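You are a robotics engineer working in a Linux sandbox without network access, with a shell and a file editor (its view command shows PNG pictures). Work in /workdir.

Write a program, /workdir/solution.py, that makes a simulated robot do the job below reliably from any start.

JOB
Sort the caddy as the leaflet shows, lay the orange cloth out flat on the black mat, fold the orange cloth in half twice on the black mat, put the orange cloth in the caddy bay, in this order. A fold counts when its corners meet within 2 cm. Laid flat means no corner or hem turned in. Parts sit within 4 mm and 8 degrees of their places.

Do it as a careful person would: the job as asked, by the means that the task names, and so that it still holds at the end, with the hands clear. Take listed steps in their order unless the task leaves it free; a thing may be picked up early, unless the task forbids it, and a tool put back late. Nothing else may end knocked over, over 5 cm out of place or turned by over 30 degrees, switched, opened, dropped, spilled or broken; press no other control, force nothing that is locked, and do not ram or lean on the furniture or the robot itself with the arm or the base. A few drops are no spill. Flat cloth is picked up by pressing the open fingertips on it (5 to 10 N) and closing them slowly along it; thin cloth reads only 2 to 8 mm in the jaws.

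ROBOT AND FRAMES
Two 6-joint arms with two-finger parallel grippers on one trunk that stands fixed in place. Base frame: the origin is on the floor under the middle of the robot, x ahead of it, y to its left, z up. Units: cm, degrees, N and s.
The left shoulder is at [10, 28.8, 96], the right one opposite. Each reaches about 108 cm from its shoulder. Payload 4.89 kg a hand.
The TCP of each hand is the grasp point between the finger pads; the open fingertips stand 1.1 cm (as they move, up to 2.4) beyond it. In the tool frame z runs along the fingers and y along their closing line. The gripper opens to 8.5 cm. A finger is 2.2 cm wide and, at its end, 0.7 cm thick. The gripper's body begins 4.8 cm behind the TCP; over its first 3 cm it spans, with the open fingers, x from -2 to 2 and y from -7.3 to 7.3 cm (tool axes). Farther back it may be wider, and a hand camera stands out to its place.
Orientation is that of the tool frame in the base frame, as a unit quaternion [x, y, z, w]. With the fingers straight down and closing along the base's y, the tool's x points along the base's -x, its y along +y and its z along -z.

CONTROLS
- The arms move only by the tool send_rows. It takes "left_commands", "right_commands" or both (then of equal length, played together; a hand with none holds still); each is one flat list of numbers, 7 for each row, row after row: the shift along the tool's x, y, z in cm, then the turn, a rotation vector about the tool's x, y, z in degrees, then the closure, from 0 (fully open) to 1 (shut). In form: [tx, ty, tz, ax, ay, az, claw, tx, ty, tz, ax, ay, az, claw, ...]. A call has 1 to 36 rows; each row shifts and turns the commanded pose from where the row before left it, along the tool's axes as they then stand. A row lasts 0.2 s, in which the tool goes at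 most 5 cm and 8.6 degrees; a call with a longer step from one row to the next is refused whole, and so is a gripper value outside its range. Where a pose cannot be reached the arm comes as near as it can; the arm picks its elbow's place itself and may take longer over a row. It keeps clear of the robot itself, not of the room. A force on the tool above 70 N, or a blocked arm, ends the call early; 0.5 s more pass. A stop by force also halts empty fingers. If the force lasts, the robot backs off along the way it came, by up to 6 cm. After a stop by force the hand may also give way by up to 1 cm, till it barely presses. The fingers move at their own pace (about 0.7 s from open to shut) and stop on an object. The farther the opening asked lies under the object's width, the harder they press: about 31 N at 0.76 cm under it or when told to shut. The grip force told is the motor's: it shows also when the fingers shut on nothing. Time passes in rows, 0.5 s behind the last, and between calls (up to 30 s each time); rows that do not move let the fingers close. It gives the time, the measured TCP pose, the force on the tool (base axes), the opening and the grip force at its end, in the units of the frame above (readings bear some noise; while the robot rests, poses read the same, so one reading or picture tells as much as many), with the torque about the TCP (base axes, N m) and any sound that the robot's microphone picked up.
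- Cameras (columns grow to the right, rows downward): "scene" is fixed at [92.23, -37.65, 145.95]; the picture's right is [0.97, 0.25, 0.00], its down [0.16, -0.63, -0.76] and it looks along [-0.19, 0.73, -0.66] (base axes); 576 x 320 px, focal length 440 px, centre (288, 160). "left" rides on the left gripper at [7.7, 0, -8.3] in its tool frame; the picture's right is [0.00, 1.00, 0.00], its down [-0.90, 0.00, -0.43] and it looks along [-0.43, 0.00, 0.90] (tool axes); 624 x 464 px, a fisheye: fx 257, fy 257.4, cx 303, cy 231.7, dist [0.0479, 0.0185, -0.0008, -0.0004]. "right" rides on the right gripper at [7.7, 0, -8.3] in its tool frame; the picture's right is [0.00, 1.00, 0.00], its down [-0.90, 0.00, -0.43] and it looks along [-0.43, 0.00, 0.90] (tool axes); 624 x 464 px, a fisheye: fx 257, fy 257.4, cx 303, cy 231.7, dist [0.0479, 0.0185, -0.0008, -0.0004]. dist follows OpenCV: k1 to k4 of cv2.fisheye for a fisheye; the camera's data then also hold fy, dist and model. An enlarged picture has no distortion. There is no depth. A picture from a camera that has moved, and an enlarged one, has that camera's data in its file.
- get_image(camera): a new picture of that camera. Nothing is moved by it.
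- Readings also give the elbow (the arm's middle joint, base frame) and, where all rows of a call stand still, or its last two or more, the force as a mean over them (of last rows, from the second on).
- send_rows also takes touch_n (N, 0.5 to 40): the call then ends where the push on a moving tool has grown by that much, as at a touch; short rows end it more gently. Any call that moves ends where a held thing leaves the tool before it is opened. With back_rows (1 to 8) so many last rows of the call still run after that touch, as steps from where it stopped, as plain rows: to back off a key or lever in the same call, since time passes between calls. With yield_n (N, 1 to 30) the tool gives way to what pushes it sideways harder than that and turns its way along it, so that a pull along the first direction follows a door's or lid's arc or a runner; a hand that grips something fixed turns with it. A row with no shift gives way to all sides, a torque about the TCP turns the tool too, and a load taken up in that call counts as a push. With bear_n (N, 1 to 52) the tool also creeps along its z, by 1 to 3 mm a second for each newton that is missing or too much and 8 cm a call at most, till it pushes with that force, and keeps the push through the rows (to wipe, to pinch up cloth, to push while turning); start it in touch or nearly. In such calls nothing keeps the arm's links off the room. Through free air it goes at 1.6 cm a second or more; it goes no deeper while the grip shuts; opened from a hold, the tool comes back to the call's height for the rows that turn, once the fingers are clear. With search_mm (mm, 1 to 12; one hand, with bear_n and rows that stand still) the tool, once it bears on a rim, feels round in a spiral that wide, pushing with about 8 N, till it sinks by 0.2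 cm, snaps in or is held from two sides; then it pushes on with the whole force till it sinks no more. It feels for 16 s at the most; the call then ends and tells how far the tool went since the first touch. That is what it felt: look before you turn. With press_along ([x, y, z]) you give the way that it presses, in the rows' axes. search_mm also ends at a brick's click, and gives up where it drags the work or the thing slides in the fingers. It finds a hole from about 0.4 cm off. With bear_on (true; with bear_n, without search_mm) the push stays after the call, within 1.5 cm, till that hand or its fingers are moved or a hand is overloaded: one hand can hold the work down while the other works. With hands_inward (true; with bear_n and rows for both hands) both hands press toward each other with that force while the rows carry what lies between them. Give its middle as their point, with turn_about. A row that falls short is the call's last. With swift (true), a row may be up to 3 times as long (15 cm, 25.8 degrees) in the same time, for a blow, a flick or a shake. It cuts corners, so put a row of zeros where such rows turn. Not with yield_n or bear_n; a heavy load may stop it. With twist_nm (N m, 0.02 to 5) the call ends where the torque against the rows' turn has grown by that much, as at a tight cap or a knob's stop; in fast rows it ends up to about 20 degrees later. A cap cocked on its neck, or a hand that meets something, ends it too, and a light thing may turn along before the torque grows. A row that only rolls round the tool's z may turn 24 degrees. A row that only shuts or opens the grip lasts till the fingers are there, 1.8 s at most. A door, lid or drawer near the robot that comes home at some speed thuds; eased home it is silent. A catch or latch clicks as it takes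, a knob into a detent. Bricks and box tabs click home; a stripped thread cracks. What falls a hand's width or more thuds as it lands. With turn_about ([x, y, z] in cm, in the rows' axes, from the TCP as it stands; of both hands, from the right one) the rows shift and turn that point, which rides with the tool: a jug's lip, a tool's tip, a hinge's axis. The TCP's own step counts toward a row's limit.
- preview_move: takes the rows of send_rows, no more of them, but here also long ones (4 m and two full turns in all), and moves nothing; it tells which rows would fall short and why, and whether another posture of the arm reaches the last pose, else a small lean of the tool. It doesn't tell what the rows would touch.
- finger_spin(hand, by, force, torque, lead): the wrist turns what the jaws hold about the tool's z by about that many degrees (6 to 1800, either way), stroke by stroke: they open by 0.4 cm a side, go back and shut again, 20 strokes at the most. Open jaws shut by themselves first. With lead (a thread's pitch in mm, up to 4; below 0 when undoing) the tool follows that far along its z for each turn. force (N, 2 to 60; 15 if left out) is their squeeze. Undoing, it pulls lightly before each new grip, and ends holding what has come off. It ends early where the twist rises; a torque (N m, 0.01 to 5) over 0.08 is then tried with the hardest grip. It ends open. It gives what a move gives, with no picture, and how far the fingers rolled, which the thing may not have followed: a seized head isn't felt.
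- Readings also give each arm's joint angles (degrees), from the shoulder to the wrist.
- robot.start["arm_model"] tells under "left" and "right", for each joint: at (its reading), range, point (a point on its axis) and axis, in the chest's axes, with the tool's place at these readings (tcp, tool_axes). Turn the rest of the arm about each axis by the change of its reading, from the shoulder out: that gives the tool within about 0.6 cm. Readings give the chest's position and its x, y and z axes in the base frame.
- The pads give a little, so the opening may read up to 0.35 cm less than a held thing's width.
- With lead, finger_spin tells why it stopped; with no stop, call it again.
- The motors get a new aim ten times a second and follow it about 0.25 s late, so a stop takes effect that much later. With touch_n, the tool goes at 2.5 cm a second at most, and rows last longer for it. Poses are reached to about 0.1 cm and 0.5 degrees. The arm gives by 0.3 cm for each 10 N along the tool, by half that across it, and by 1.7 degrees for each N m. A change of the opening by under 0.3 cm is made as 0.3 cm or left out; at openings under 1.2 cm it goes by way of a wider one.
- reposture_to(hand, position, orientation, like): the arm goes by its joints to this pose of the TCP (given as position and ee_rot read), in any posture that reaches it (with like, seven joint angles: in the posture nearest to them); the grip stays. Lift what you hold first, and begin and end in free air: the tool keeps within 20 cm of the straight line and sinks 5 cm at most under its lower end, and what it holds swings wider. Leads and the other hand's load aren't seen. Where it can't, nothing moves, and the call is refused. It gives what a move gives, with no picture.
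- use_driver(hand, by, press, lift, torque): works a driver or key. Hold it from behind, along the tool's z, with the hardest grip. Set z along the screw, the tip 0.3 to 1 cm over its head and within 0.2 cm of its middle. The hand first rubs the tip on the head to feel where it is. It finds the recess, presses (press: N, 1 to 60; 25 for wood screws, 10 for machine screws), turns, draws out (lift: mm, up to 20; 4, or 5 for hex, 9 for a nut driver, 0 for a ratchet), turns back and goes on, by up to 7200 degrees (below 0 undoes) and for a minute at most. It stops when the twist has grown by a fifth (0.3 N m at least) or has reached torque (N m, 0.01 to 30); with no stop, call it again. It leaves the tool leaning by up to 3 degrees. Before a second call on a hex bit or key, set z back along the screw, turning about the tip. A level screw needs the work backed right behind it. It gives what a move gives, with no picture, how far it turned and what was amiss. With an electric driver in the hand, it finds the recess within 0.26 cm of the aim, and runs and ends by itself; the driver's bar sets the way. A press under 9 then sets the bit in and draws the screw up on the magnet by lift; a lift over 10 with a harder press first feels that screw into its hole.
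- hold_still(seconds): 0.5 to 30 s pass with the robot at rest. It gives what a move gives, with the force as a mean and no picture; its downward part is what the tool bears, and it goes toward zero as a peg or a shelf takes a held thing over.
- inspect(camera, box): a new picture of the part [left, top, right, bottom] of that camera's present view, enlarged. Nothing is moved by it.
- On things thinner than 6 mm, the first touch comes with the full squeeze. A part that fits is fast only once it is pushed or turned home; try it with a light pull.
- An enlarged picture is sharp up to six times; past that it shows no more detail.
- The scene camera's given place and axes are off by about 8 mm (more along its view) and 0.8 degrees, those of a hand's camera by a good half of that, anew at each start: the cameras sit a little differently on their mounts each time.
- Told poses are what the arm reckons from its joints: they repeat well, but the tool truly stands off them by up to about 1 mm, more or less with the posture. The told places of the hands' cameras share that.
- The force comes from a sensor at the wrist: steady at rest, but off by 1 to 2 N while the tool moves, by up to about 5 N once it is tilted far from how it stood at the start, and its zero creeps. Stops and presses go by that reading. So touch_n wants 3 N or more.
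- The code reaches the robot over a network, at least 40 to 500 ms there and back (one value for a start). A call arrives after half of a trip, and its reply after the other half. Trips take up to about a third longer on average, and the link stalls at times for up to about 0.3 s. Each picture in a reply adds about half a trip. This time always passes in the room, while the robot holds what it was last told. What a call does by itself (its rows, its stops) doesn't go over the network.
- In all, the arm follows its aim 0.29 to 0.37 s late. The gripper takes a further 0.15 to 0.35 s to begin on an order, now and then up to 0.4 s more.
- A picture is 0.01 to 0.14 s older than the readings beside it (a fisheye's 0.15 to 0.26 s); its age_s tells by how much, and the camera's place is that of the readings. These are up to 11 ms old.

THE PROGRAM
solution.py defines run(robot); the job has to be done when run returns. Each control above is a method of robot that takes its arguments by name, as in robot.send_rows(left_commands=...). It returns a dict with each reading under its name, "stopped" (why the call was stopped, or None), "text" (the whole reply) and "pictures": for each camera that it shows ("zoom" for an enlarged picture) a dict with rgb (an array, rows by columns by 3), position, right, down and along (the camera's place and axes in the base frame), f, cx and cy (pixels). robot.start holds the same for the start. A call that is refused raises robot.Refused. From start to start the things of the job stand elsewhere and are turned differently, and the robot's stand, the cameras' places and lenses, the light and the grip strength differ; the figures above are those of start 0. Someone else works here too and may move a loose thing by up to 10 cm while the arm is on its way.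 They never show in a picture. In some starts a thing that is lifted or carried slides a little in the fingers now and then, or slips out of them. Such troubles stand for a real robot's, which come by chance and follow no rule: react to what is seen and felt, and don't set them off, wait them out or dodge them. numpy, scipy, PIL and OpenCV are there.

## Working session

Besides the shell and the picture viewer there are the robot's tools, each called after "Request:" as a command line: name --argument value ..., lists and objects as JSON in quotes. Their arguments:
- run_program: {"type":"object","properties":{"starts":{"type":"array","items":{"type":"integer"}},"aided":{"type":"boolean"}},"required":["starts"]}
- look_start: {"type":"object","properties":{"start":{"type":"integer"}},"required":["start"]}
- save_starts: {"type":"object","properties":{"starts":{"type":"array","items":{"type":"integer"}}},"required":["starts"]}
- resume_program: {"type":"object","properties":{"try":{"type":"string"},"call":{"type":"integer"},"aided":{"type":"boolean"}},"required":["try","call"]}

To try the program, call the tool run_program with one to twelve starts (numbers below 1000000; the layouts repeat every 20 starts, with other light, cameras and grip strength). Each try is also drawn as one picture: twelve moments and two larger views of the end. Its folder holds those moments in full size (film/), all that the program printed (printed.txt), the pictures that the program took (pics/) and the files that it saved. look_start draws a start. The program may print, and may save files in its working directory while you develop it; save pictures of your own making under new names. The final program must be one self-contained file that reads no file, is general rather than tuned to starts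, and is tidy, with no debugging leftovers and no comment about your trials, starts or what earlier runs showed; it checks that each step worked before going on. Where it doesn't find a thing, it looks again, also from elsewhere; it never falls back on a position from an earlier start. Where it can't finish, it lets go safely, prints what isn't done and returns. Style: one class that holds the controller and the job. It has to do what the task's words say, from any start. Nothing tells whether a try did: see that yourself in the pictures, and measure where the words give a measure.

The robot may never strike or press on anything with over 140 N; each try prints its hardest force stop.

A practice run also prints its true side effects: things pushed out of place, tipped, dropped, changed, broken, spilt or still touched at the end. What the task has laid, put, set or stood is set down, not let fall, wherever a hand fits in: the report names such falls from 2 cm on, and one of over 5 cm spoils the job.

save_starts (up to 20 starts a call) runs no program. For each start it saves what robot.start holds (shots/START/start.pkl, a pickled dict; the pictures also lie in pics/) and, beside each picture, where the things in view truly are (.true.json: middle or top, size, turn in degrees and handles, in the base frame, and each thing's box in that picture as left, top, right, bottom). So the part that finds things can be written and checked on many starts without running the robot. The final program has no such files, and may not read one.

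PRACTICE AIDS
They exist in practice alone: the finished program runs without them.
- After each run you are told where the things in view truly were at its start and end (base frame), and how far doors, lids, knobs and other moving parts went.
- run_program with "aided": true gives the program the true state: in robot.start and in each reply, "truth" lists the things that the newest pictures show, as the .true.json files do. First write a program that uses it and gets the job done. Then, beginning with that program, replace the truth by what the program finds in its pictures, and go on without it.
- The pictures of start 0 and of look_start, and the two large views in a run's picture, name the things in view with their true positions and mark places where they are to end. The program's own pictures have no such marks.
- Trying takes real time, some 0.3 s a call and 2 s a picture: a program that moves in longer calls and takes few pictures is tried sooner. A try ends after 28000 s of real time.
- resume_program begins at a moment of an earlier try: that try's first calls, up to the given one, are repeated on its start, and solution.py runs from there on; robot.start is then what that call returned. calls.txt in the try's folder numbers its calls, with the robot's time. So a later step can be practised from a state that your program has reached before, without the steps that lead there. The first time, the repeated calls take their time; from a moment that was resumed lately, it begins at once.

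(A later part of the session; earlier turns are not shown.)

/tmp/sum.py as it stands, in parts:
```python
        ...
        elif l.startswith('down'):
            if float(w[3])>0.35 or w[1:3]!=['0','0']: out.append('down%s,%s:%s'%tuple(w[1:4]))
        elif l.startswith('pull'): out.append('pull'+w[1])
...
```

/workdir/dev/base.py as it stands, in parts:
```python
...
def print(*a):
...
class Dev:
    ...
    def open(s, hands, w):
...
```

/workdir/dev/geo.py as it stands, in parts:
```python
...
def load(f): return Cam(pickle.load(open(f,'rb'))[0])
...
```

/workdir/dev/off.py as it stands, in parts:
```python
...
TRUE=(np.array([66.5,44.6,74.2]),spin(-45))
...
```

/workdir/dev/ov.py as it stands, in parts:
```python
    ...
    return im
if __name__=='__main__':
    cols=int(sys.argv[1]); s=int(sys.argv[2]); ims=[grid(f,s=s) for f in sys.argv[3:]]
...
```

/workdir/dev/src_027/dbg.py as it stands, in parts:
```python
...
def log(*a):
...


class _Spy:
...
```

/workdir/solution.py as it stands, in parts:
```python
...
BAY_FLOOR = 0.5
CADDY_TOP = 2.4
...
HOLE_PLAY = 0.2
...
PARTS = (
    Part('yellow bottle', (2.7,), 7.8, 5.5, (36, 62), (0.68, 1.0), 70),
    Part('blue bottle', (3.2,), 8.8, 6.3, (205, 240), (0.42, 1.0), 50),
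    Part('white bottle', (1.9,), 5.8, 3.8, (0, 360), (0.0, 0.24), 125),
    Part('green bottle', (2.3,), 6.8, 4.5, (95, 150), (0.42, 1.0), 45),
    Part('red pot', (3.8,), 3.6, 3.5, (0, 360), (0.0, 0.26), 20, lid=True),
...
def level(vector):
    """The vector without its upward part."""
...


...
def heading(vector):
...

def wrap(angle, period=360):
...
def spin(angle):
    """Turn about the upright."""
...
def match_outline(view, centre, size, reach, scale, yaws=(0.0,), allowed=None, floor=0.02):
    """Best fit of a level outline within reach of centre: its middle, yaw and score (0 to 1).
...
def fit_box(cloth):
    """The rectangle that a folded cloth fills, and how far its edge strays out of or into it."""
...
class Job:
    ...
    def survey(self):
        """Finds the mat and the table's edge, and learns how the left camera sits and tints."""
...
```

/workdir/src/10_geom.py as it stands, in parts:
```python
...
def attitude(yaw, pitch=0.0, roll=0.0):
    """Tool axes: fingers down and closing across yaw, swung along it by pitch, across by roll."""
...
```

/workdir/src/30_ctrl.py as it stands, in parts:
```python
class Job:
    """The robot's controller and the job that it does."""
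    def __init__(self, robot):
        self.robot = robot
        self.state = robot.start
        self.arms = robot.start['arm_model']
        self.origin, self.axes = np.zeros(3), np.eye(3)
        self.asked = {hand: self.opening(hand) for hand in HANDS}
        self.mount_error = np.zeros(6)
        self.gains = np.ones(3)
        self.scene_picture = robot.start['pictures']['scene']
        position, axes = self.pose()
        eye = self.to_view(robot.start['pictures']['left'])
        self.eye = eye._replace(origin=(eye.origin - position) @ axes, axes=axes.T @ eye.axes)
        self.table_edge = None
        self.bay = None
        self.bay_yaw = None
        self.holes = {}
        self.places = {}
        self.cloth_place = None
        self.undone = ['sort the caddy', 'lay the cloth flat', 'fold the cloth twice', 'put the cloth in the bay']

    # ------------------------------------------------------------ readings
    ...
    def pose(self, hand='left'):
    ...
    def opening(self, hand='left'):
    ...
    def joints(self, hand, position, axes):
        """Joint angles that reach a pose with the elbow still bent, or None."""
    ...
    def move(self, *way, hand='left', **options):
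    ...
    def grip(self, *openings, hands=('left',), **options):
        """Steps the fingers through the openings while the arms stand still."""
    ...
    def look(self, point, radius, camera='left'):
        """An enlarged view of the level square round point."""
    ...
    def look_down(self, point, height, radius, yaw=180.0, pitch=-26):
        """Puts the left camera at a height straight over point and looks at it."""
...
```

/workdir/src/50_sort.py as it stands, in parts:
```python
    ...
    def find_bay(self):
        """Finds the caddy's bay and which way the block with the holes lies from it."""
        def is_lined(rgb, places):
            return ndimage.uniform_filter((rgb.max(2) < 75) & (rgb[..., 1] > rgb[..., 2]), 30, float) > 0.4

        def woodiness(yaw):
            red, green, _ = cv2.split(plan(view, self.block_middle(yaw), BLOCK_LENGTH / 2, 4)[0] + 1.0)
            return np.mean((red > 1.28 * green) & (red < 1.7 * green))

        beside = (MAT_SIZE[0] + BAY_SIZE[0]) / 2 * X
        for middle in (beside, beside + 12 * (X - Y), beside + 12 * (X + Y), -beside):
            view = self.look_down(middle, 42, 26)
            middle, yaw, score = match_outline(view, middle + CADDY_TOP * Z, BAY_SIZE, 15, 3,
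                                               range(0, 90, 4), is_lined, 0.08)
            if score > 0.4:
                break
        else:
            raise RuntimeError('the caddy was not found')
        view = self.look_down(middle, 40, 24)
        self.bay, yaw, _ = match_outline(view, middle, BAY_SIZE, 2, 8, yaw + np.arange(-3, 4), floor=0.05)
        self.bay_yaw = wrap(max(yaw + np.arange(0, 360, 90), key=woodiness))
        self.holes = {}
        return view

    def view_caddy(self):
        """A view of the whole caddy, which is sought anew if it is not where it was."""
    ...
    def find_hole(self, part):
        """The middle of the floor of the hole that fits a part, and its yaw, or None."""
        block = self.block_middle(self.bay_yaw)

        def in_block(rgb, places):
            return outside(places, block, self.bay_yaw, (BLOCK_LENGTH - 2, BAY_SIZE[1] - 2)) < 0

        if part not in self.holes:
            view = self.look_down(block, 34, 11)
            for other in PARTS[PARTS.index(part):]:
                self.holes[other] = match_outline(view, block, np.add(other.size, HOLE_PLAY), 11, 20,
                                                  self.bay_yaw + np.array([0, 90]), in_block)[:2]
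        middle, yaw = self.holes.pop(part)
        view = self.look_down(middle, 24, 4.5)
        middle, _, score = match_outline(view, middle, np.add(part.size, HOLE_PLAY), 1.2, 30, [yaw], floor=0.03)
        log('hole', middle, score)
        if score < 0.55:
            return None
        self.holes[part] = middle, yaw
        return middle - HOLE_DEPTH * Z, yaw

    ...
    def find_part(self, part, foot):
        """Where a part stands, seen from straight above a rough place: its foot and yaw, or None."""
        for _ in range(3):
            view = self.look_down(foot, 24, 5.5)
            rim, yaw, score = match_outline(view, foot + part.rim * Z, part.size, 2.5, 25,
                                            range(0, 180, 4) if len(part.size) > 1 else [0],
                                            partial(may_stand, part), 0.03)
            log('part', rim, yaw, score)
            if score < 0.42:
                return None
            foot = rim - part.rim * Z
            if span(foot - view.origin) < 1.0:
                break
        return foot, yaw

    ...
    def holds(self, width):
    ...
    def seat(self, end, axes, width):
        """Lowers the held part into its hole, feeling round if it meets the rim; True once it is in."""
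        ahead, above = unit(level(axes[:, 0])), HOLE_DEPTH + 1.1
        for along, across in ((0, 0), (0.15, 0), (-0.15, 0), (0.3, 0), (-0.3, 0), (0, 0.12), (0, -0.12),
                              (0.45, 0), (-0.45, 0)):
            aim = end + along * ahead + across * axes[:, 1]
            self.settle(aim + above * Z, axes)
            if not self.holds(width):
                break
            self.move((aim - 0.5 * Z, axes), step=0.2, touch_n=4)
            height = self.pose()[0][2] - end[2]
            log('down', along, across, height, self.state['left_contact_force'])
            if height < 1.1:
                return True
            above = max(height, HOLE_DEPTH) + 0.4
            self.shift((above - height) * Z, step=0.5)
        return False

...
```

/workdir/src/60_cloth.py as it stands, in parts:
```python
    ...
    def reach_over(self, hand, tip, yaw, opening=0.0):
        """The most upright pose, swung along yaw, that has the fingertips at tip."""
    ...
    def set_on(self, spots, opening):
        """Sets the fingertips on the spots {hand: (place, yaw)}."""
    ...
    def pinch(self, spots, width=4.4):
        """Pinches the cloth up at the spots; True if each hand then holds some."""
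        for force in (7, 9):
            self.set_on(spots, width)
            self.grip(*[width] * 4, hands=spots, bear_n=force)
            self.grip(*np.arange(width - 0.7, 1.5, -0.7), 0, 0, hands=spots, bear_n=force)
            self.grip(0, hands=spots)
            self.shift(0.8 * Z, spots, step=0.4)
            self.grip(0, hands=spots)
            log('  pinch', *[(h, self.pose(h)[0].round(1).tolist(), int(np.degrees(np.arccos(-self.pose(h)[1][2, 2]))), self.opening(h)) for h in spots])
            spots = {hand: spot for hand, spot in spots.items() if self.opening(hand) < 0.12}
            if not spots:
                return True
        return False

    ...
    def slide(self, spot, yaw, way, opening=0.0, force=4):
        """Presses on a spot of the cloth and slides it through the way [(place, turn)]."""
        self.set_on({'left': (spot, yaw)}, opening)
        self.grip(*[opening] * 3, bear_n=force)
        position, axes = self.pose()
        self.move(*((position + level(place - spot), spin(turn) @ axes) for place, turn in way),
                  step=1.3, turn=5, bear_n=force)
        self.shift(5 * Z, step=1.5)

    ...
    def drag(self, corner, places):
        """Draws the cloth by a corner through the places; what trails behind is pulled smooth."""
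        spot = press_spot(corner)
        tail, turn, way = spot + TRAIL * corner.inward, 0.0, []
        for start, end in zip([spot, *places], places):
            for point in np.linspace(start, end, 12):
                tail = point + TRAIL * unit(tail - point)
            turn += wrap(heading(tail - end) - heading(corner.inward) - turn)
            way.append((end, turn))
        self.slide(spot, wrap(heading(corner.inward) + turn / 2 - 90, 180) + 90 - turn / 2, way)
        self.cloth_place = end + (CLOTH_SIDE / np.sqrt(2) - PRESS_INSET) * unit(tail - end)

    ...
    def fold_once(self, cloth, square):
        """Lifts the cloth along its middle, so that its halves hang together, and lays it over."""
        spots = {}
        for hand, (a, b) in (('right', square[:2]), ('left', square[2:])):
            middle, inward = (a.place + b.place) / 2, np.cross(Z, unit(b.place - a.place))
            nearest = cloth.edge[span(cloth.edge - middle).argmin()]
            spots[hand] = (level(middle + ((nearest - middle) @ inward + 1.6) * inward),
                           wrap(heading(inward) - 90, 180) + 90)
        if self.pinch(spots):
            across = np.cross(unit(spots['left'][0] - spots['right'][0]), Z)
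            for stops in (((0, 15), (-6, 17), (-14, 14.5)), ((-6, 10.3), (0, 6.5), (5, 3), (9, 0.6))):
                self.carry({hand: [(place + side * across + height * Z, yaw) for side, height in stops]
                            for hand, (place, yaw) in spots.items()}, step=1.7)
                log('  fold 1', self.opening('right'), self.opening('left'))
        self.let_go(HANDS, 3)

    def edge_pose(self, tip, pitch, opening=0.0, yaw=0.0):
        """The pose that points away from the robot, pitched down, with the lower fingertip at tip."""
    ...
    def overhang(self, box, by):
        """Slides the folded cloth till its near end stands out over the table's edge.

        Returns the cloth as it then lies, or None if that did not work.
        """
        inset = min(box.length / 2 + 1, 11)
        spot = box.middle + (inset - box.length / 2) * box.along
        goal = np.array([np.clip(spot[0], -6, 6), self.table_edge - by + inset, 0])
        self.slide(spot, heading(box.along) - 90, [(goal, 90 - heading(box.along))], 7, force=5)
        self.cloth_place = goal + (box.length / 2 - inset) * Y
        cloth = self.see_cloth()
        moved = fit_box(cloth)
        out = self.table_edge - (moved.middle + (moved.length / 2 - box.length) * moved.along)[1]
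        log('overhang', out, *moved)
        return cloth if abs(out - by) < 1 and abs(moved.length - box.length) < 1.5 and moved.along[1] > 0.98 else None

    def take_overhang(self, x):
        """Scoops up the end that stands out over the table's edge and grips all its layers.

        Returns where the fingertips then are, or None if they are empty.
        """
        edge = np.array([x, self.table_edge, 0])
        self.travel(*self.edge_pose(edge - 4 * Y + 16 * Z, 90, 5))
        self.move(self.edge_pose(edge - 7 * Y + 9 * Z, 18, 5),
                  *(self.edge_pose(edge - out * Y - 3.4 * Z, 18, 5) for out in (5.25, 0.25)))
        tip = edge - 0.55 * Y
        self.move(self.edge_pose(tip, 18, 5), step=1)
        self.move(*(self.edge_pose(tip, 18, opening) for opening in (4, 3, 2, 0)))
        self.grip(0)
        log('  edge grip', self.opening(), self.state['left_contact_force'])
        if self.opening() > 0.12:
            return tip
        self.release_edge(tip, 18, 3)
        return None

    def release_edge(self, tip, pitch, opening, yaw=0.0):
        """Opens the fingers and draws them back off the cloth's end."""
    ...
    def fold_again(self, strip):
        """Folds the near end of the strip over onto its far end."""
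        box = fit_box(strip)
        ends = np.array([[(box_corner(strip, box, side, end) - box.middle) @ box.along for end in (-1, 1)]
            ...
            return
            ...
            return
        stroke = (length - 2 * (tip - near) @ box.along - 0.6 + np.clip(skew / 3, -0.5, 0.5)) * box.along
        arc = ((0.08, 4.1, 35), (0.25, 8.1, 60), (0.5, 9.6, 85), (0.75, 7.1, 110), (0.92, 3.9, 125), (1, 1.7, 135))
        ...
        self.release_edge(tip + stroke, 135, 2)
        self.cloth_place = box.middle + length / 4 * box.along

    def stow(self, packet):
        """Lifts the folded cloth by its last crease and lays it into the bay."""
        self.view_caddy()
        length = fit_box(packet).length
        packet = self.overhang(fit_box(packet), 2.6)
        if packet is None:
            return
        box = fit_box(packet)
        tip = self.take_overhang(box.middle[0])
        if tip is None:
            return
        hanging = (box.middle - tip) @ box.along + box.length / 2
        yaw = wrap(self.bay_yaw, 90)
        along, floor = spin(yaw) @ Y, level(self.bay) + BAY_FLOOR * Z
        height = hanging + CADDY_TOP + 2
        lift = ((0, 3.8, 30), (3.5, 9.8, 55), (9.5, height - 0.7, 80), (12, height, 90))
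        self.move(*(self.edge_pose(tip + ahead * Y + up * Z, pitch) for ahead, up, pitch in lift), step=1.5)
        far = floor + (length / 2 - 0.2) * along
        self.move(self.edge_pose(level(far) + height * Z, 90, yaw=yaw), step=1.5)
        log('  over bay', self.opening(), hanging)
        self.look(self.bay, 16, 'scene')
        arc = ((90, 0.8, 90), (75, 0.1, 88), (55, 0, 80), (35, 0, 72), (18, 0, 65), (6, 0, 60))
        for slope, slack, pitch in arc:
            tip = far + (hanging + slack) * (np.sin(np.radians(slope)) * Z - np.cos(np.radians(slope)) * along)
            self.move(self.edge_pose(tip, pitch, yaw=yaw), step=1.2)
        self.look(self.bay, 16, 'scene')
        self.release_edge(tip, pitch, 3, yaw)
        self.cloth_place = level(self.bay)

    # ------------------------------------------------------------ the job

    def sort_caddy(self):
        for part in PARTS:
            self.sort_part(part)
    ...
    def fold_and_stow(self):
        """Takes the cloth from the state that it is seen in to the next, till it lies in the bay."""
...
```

```bash
cd /workdir; grep -h "^held\|^carried\|^down\|^grip\|eraser" runs/029_start*/log.txt | awk '/eraser/{p=1; printf "\n%s ", $1; next} p&&/^grip/{printf "yaw %s pitch %s turn %s w %s |", $6,$7,$8,$9} p&&/^held/{printf " held %s", $5} p&&/^carried/{printf " car %s", $3} p&&/^down/{printf " d(%s,%s):%s F%s%s%s",$2,$3,$4,$5,$6,$7; if($4<1.1)p=0}' | cut -c1-260
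```

```text
pink yaw -179.99 pitch 26.0 turn -0.01 w 1.5 | held 1.4 car 1.4 d(0,0):0.08 F[1.5,0.0,1.9]
purple yaw -89.99 pitch 26.0 turn -0.07 w 3.6 | held 3.32 car 3.32 d(0,0):0.1 F[0.3,1.3,0.6]
pink yaw 179.98 pitch 26.0 turn 0.02 w 1.5 | held 1.39 car 1.39 d(0,0):0.08 F[1.2,2.1,2.0]
purple yaw -90.01 pitch 26.0 turn -0.09 w 3.6 | held 3.37 car 3.37 d(0,0):0.09 F[0.2,0.2,2.9]
pink yaw -180.0 pitch 26.0 turn -0.0 w 1.5 | held 1.4 car 1.4 d(0,0):2.22 F[1.7,-0.3,0.8] d(0.15,0):2.27 F[1.5,-0.1,0.8] d(-0.15,0):1.55 F[1.3,-0.3,1.2]
purple yaw -90.0 pitch 26.0 turn -0.0 w 3.6 | held 3.31 car 3.31 d(0,0):0.11 F[1.0,-0.3,1.0]
pink yaw -180.0 pitch 26.0 turn -0.01 w 1.5 | held 1.36 car 1.36 d(0,0):2.09 F[-0.4,0.5,1.3] d(0.15,0):2.09 F[-0.2,0.6,0.5] d(-0.15,0):0.09 F[0.6,0.3,0.9]
purple yaw -89.98 pitch 26.0 turn -0.07 w 3.6 | held 3.28 car 3.28 d(0,0):0.11 F[0.0,1.4,1.3]
pink yaw -180.0 pitch 26.0 turn 0.0 w 1.5 | held 1.45 car 1.4 d(0,0):0.11 F[-0.2,-0.2,2.2]
purple yaw -90.0 pitch 26.0 turn -0.02 w 3.6 | held 3.36 car 3.36 d(0,0):0.11 F[0.6,0.2,0.5]
pink yaw -179.99 pitch 26.0 turn 0.03 w 1.5 | held 1.41 car 1.41 d(0,0):0.1 F[0.4,0.9,2.4]
purple yaw -90.0 pitch 26.0 turn 0.31 w 3.6 | held 3.33 car 3.33 d(0,0):1.91 F[2.6,-3.0,2.2]yaw 180.0 pitch 20.0 turn 0.0 w 2.7 | held 2.69 car 2.69 d(0,0):0.12 F[0.0,-0.1,1.3]
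pink yaw -179.98 pitch 26.0 turn -0.04 w 1.5 | held 1.4 car 1.4 d(0,0):0.11 F[0.0,0.2,0.7]
purple yaw -90.04 pitch 26.0 turn 0.04 w 3.6 | held 3.31 car 3.31 d(0,0):2.08 F[0.9,0.7,1.9] d(0.15,0):2.1 F[0.7,0.4,1.6] d(-0.15,0):0.1 F[1.1,0.2,1.5]
pink yaw -179.98 pitch 26.0 turn -0.09 w 1.5 | held 1.4 car 1.4 d(0,0):0.12 F[0.3,0.1,1.0]
purple yaw -89.98 pitch 26.0 turn -0.05 w 3.6 | held 3.31 car 3.31 d(0,0):0.09 F[-0.4,-0.3,0.1]
pink yaw -180.0 pitch 26.0 turn -0.1 w 1.5 | held 1.41 car 1.41 d(0,0):2.07 F[-1.1,-0.4,2.1] d(0.15,0):2.1 F[-1.3,-0.2,2.2] d(-0.15,0):0.12 F[-1.0,-0.4,1.7]
purple yaw -89.98 pitch 26.0 turn -0.03 w 3.6 | held 3.27 car 3.27 d(0,0):0.1 F[-0.9,-0.9,1.4]
```

```bash
cd /workdir; cat dev/off.py; ls dev shots; cat /tmp/mkv.py; grep -h "^frame" runs/02[789]*/log.txt | cut -c1-60 | sort | uniq | head -30; python3 - <<E
import json,glob
f=glob.glob('shots/17/pics/*scene*.true.json'); T=json.load(open(f[0])); T=T if isinstance(T,list) else T.get('things')
for t in T: print({k:(v if k!='own_corners' else '...') for k,v in t.items() if k in('name','centre','yaw','size','middle','top')})
import pickle; s=pickle.load(open('shots/17/start.pkl','rb')); print(s['arm_model']['left']['range'])
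E
```

```text
import pickle,time,glob,os,sys
W='/workdir/'
src=''.join(open(f).read() for f in sorted(glob.glob(W+'src/[0-9]*.py')))
exec(compile(src,'src','exec'))
TRUE=(np.array([66.5,44.6,74.2]),spin(-45))
def mk(p,frame=TRUE,err=np.zeros(6)):
    j=Job.__new__(Job); j.origin,j.axes=frame; return j.to_view(p,err)
def ld(f,frame=None,err=None):
    d=pickle.load(open(f,'rb'))
    if isinstance(d,tuple): return mk(d[0],frame or TRUE,np.zeros(6) if err is None else err)
    return mk(d['pic'],frame or d['frame'],(d['err'] if err is None else err)*(d['cam']=='left'))
def sheet(ims,cols,out=W+'v/m.png'):
    H=max(a.shape[0] for a in ims); Wd=max(a.shape[1] for a in ims)
    ims=[np.pad(a,((0,H-a.shape[0]),(0,Wd-a.shape[1]),(0,0))) for a in ims]
    while len(ims)%cols: ims.append(ims[0]*0)
    cv2.imwrite(out,np.vstack([np.hstack(ims[i:i+cols]) for i in range(0,len(ims),cols)])[:,:,::-1])
np.set_printoptions(precision=2,suppress=True,linewidth=200)
_rc=read_cloth
def read_cloth(v,c): return _rc(v,c,lambda p:(outside(p,np.array([34,-6,0]),0,(32,20))<1))
def draw(v,centre,c,s=7,R=24,txt='',T=None):
    rgb=plan(v,centre,R,s)[0][::-1].copy()
    P=lambda p:(int(round((p[0]-centre[0]+R)*s)),int(round((R-p[1]+centre[1])*s)))
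    if c is not None:
        cv2.polylines(rgb,[np.array([P(p) for p in c.edge])],True,(0,255,255),1)
        for k in c.corners:
            cv2.circle(rgb,P(k.place),3,(0,0,255),-1); cv2.putText(rgb,'%.1f'%k.flaw,P(k.place-k.inward*1.5-1.5*X),0,.4,(255,255,0))
        txt+=' A%.2f'%(c.area/CLOTH_SIDE**2)
    for t in (T.get('things',[]) if isinstance(T,dict) else T or []):
        if t['name']=='orange cloth':
            txt+=' T%.2f'%t['lies_open']
            for q in t['own_corners']: cv2.circle(rgb,P((np.array(q)-TRUE[0])@TRUE[1]),5,(0,255,0),1)
    cv2.putText(rgb,txt,(3,13),0,.42,(255,255,255),2);cv2.putText(rgb,txt,(3,13),0,.42,(0,0,0)); return rgb
dev:
base.py
geo.py
last.sh
mont.py
off.py
ov.py
p1.py
p1lib.py
pm.py
src_027

shots:
0
1
10
11
12
13
14
15
16
17
18
19
2
3
4
5
6
7
8
9
import pickle,sys,glob
m={round(pickle.load(open('/workdir/shots/%d/start.pkl'%i,'rb'))['left_position'][0],1):i for i in range(20)}
assert len(m)>=18, m
open('/tmp/run.py','w').write(open(sys.argv[1]).read()%(m,))
print(len(m))
frame [66.46, 44.58, 74.09] -44.97 edge -19.99 [0.23, 0.59, 
frame [66.54, 44.63, 74.22] -44.98 edge -19.9 [0.25, 0.11, -
frame [66.55, 44.65, 74.1] -44.86 edge -19.99 [-0.24, -0.32,
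frame [66.56, 44.56, 74.18] -44.96 edge -19.94 [-0.4, 0.23, 
frame [66.56, 44.64, 73.96] -44.92 edge -20.06 [0.11, -0.3, 
frame [66.56, 44.65, 74.21] -44.9 edge -19.95 [0.57, 0.47, -
frame [66.6, 44.6, 74.18] -44.99 edge -20.0 [-0.22, 0.2, -0.
frame [66.62, 44.64, 74.1] -44.97 edge -20.04 [0.14, -0.09, 
frame [66.63, 44.52, 74.02] -45.0 edge -20.07 [0.36, -0.52, 
frame [66.67, 44.55, 73.91] -45.15 edge -20.13 [-0.08, 0.1, 
{'name': 'blue guitar polish bottle', 'centre': [83.8, 27.0, 79.1], 'size': [3.2, 3.2, 8.8], 'yaw': -45.0}
{'name': 'yellow fretboard oil bottle', 'centre': [88.5, 22.3, 78.6], 'size': [2.7, 2.7, 7.8], 'yaw': -45.0}
{'name': 'green string cleaner bottle', 'centre': [77.4, 25.3, 78.1], 'size': [2.3, 2.3, 6.8], 'yaw': -45.0}
{'name': 'white nut lubricant bottle', 'centre': [86.8, 15.9, 77.6], 'size': [1.9, 1.9, 5.8], 'yaw': -45.0}
{'name': 'red wax pot', 'centre': [75.7, 18.9, 76.5], 'size': [3.8, 3.8, 3.6], 'yaw': -45.0}
{'name': 'purple coarse fret eraser', 'centre': [80.4, 14.2, 76.7], 'size': [3.6, 1.8, 4.0], 'yaw': -45.0}
{'name': 'pink fine fret eraser', 'centre': [82.1, 20.6, 76.7], 'size': [3.0, 1.5, 4.0], 'yaw': -45.0}
{'name': 'orange cloth', 'centre': [96.6, 35.7, 75.6]}
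{'name': 'black mat', 'top': [66.5, 44.6, 74.2], 'size': [33.0, 35.0], 'yaw': -45.0}
{'name': 'caddy bay', 'top': [82.1, 20.6, 74.7], 'size': [18.8, 18.8], 'yaw': -45.0}
[[-170.0, 170.0], [-95.0, 112.0], [0.0, 0.0], [2.0, 164.0], [-66.0, 273.0], [-170.0, 170.0], [-175.0, 175.0]]
```

```bash
cd /workdir; cat > /tmp/ik.py <<'E'
exec(open('/workdir/dev/off.py').read())
class R: start=pickle.load(open('/workdir/shots/0/start.pkl','rb'))
j=Job(R); j.origin,j.axes=TRUE; j.table_edge=-20
def P(h,t,y):
    try: return int(round(np.degrees(np.arccos(np.clip(-j.reach_over(h,np.array(t,float),y)[1][2,2],-1,1)))))
    except RuntimeError: return None
if __name__=='__main__':
    for y in (-14,-11.5):
        for z in (17,14,10,3): print(y,z,[P('right',(x,y,z),90) for x in (-20,-17,-14,-10,-5,0,5,12)])
    print([P('left',(x,11,10),90) for x in (-20,-17,-14,-10,-5,0,5,12)])
    for pitch in (90,70,60,50,40,30,20):
        print(pitch,[None if a is None else a.round().astype(int).tolist() for a in [j.joints('left',*j.edge_pose(np.array([x,-10.5,1.7]),pitch)[:2]) for x in (28,31)]])
    for yaw in range(-180,181,45): 
        a=j.joints('left',np.array([4,0,3.]),attitude(yaw)); print(yaw,None if a is None else a.round())
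E
python3 /tmp/ik.py
```

```text
-14 17 [24, 20, 16, 12, 12, 8, 8, 4]
-14 14 [20, 16, 16, 12, 8, 8, 4, 4]
-14 10 [20, 16, 12, 12, 8, 4, 4, 0]
-14 3 [16, 16, 12, 8, 4, 4, 0, 0]
-11.5 17 [28, 24, 24, 20, 16, 12, 12, 8]
-11.5 14 [28, 24, 20, 16, 16, 12, 8, 8]
-11.5 10 [24, 20, 20, 16, 12, 8, 8, 8]
-11.5 3 [24, 20, 16, 12, 12, 8, 8, 4]
[0, 0, 0, 0, 0, 0, 0, 0]
90 [[9, 50, 72, 122, 90, -36], [10, 53, 65, 119, 90, -35]]
70 [[15, 49, 81, 140, 107, -32], [16, 52, 74, 136, 107, -31]]
60 [[17, 50, 83, 148, 116, -31], [19, 53, 77, 144, 117, -30]]
50 [[20, 53, 85, 157, 126, -31], [21, 55, 79, 152, 126, -30]]
40 [[23, 56, 85, 166, 135, -33], [24, 59, 79, 161, 136, -31]]
30 [[25, 62, 83, 176, 144, -36], [26, 64, 77, 171, 145, -35]]
20 [[26, 69, 79, 189, 153, -45], [27, 71, 72, 183, 153, -43]]
-180 [-12.  36. 101. 137.  90. 123.]
-135 [-12.  36. 101. 137.  90. 168.]
-90 [ -12.   36.  101.  137.   90. -147.]
-45 [ -12.   36.  101.  137.   90. -102.]
0 [-12.  36. 101. 137.  90. -57.]
45 [-12.  36. 101. 137.  90. -12.]
90 [-12.  36. 101. 137.  90.  33.]
135 [-12.  36. 101. 137.  90.  78.]
180 [-12.  36. 101. 137.  90. 123.]
```

```bash
cd /workdir; cat > /tmp/f1.py <<'E'
# per try: bottom-minus-top corner offsets after fold 1, spread after fold 2 and at the end
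import sys,numpy as np
for d in sys.argv[1:]:
    L=[l.strip() for l in open(d+'/log.txt')]; T=[(i,np.array(eval(l[11:l.index(']]')+2]))) for i,l in enumerate(L) if l.startswith('true cloth')]
    f=[i for i,l in enumerate(L) if l.startswith('fold 1')]
    if not f: continue
    before=[c for i,c in T if i<f[-1]][-1]; after=[c for i,c in T if i>f[-1]]
    m=before.mean(0); o=sorted(range(4),key=lambda k:(before[k,1]>m[1],before[k,0]>m[0]))  # nl nr fl fr
    s=d.split('start')[1].rjust(4)+' '
    for n,c in enumerate(after):
        c=c[o]
        if np.linalg.norm(c[0]-c[2])>10:
            if n==0: s+='near %s far %s '%((c[1]-c[0])[:2].round(1).tolist(),(c[3]-c[2])[:2].round(1).tolist())
        else: s+='| '+' '.join('%.1f,%.1f'%tuple((c[k]-c[2])[:2]) for k in (3,0,1))+' (%.1f) '%max(np.linalg.norm(a-b) for a in c for b in c)
    print(s)
E
python3 /tmp/f1.py runs/028* runs/029*
```

```text
   1 near [0.0, 0.0] far [0.7, -0.6] | 0.8,-0.6 0.3,-0.8 0.8,-1.2 (1.5) | 0.9,-0.4 0.3,-0.7 0.7,-1.1 (1.3) | 0.6,-2.9 -0.3,0.5 0.2,0.2 (3.5) 
  10 near [0.4, 0.1] far [0.9, -0.4] | 1.0,-0.3 0.2,-0.6 0.5,-1.0 (1.2) | 1.1,-0.2 0.2,-0.6 0.6,-1.0 (1.2) | 0.7,-2.7 0.2,0.2 0.4,0.0 (2.9) 
  11 near [0.4, -0.3] far [1.0, -0.3] | 0.9,-0.3 0.3,-1.1 0.9,-1.0 (1.4) | 1.0,-0.3 0.3,-1.1 0.9,-1.0 (1.4) | 0.7,-2.9 0.2,0.1 0.5,0.3 (3.2) 
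  12 near [0.4, -0.3] far [1.1, -0.5] | 1.0,-0.4 0.1,-1.1 0.7,-1.1 (1.3) | 0.9,-0.5 0.1,-1.1 0.6,-1.2 (1.4) | 1.2,-1.6 0.3,0.4 0.4,0.1 (2.2) 
  14 near [0.5, -0.1] far [1.1, -0.5] | 1.0,-0.3 0.0,-0.9 0.7,-1.0 (1.2) | 1.1,-0.3 0.1,-0.9 0.7,-1.0 (1.2) | 0.5,-2.1 0.0,0.6 0.0,0.1 (2.7) 
  15 near [0.7, -0.3] far [0.7, -0.7] | 0.8,-0.6 0.1,-0.9 1.0,-1.1 (1.5) | 0.7,-0.5 0.0,-0.8 0.9,-1.1 (1.5) | 1.7,-2.5 0.5,0.8 0.8,0.3 (3.5) 
   2 near [0.5, -0.1] far [0.9, -0.3] | 0.9,-0.3 0.3,-0.8 0.7,-1.0 (1.3) | 1.0,-0.4 0.4,-0.8 0.8,-1.1 (1.4) | 0.5,-2.5 0.3,1.1 0.2,0.4 (3.6) 
   3 near [3.2, -1.0] far [0.5, -1.3] | 0.4,-1.3 0.0,-0.8 3.0,-0.3 (3.1) | 0.4,-1.3 0.0,-0.8 2.9,-0.3 (3.0) | 2.3,0.0 1.5,0.2 2.2,2.9 (3.7) 
```

```bash
cd /workdir; cp -r src dev/src_029; python3 - <<'E'
import re
def sub(f,a,b,n=1):
    s=open(f).read(); assert s.count(a)>=1,(f,a); open(f,'w').write(s.replace(a,b) if n==0 else s.replace(a,b,n))
C='src/60_cloth.py'; S='src/50_sort.py'
sub(C,"*[(h, self.pose(h)[0].round(1).tolist(), int(np.degrees(np.arccos(-self.pose(h)[1][2, 2]))), self.opening(h)) for h in spots])","*[(h, self.pose(h)[0].round(1).tolist(), self.opening(h)) for h in spots])")
# fold 1
sub(C,"""            spots[hand] = (level(middle + ((nearest - middle) @ inward + 1.6) * inward),
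""","""            spots[hand] = (level(middle + ((nearest - middle) @ inward + 1.6) * inward) - 0.3 * X,
""")
sub(C,"""(((0, 15), (-6, 17), (-14, 14.5)), ((-6, 10.3), (0, 6.5), (5, 3), (9, 0.6)))""",
 """(((0, 15), (-7, 17), (-15, 14.5)), ((-11, 11.5), (1, 10.2), (5.5, 6.5), (9, 3), (11, 0.6)))""")
sub(C," @ box.along - 0.6 + np.clip"," @ box.along + np.clip")
# slide and turn
sub(C,'''        self.set_on({'left': (spot, yaw)}, opening)
        self.grip(*[opening] * 3''','''        half_turn = way[-1][1] / 2
        self.set_on({'left': (spot, wrap(yaw + half_turn - 90, 180) + 90 - half_turn)}, opening)
        self.grip(*[opening] * 3''')
sub(C,"self.slide(spot, wrap(heading(corner.inward) + turn / 2 - 90, 180) + 90 - turn / 2, way)","self.slide(spot, heading(corner.inward), way)")
sub(C,'''        self.slide(spot, heading(box.along) - 90, [(goal, 90 - heading(box.along))], 7, force=5)
''','''        turn = wrap(90 - heading(box.along))
        self.slide(spot, -turn, [(spot, turn / 2), (spot, turn), (goal, turn)], 7, force=5)
''')
sub(C,'''        """Slides the folded cloth till its near end stands out over the table's edge.
''','''        """Turns the folded cloth square and slides it till its back end overhangs the table.
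''')
sub(C,"self.edge_pose(edge - out * Y - 3.4 * Z, 18, 5)","self.edge_pose(edge - out * Y - 3.8 * Z, 18, 5)")
s=open(C).read(); a=s.index("    def stow(self"); b=s.index("    # ------------------------------------------------------------ the job")
s=s[:a]+'''    def stow(self, packet):
        """Lifts the folded cloth by its open end, so that no layer can shift, and lays it into the bay."""
        self.view_caddy()
        box = fit_box(packet)
        length = box.length
        packet = self.overhang(box._replace(along=-np.sign(box.along @ self.open_end) * box.along), 3.0)
        self.open_end = -Y
        if packet is None:
            return
        box = fit_box(packet)
        aside = VAR['aside']
        tip = self.take_overhang(box.middle[0] + aside)
        if tip is None:
            return
        hanging = (box.middle - tip) @ box.along + box.length / 2
        yaw = wrap(self.bay_yaw, 90)
        along = spin(yaw) @ Y
        far = level(self.bay) + BAY_FLOOR * Z + spin(yaw) @ [aside, length / 2 + 0.2, 0]
        height = hanging + CADDY_TOP + 2
        lift = ((0, 3.8, 30), (3.5, 9.8, 55), (9.5, height - 0.7, 80), (12, height, 90))
        self.move(*(self.edge_pose(tip + ahead * Y + up * Z, pitch) for ahead, up, pitch in lift), step=1.5)
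        self.move(self.edge_pose(level(far) + height * Z, 90, yaw=yaw), step=1.5)
        log('  over bay', self.opening(), hanging, VAR)
        self.look(self.bay, 16, 'scene')
        arc = ((90, 0.8, 90), (75, 0.1, 85), (55, 0, 72), (35, 0, 60), (18, 0, 50), (6, 0, VAR['pitch']))
        for slope, slack, pitch in arc:
            tip = far + (hanging + slack) * (np.sin(np.radians(slope)) * Z - np.cos(np.radians(slope)) * along)
            self.move(self.edge_pose(tip, pitch, yaw=yaw), step=1.2)
        self.look(self.bay, 16, 'scene')
        self.release_edge(tip, pitch, 3, yaw)
        self.cloth_place = level(self.bay)

'''+s[b:]
s=s.replace('''        self.cloth_place = box.middle + length / 4 * box.along
''','''        self.cloth_place, self.open_end = box.middle + length / 4 * box.along, box.along
''')
open(C,'w').write(s)
sub('src/30_ctrl.py',"        self.cloth_place = None\n","        self.cloth_place = None\n        self.open_end = Y\n")
# sorting
sub(S,"            if score < 0.42:","            if score < (0.3 if part.lid else 0.42):")
sub(S,"""        if part not in self.holes:
            view = self.look_down(block, 34, 11)
            for other in PARTS[PARTS.index(part):]:
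                self.holes[other] = match_outline(view, block, np.add(other.size, HOLE_PLAY), 11, 20,
                                                  self.bay_yaw + np.array([0, 90]), in_block)[:2]
        middle, yaw = self.holes.pop(part)
""","""        if part not in self.rough_holes:
            view = self.look_down(block, 34, 11)
            for other in PARTS[PARTS.index(part):]:
                self.rough_holes[other] = match_outline(view, block, np.add(other.size, HOLE_PLAY), 11, 20,
                                                        self.bay_yaw + np.array([0, 90]), in_block)[:2]
        middle, yaw = self.rough_holes.pop(part)
""")
sub(S,"        self.holes = {}\n","        self.rough_holes, self.holes = {}, {}\n")
sub('src/30_ctrl.py',"        self.holes = {}\n","        self.rough_holes = {}\n        self.holes = {}\n")
sub(S,"""        for along, across in ((0, 0), (0.15, 0), (-0.15, 0), (0.3, 0), (-0.3, 0), (0, 0.12), (0, -0.12),
                              (0.45, 0), (-0.45, 0)):
""","""        for along, across in ((-0.06, 0), (-0.2, 0), (0.08, 0), (-0.06, 0.12), (-0.06, -0.12), (-0.35, 0),
                              (0.22, 0), (-0.5, 0), (0.36, 0)):
""")
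sub(S,"""            if not self.holds(width):
                break
""","""            if not self.holds(width):
                log('lost', self.opening(), self.state['left_grip_force'], self.pose()[0][2] - end[2])
                break
""")
sub(S,"log('down', along, across, height, self.state['left_contact_force'])","log('down', along, across, height, self.state['left_contact_force'], self.opening())")
E
cat >> src/dbg.py <<'E'


VAR = {}
E
cat > /tmp/run2.py <<'E'


def run(robot):
    n = %s.get(round(robot.start['left_position'][0], 1), 0)
    VAR.update(aside=(0, 2.5)[n %% 2], pitch=(45, 35)[n // 2 %% 2])
    spy = _Spy(robot); j = Job(spy); spy.job = j
    try:
        j.survey(); log('frame', j.origin, heading(j.axes[:, 0]), 'edge', j.table_edge, j.mount_error, j.gains, 't', j.state['time_s'])
        j.sort_caddy()
        j.fold_and_stow()
        log('DONE')
    except Exception:
        log(_tb.format_exc()[-400:])
E
python3 /tmp/mkv.py /tmp/run2.py; sh mk.sh /tmp/run.py; python3 -m pyflakes solution.py 2>&1 | head
sed -i "s/if float(w\[3\])>0.35 or w\[1:3\]!=\['0','0'\]/if float(w[3])>0.35 or w[1:3]!=['-0.06','0']/" /tmp/sum.py
```

```text
20
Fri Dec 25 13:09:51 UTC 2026
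python3.13: No module named pyflakes
```

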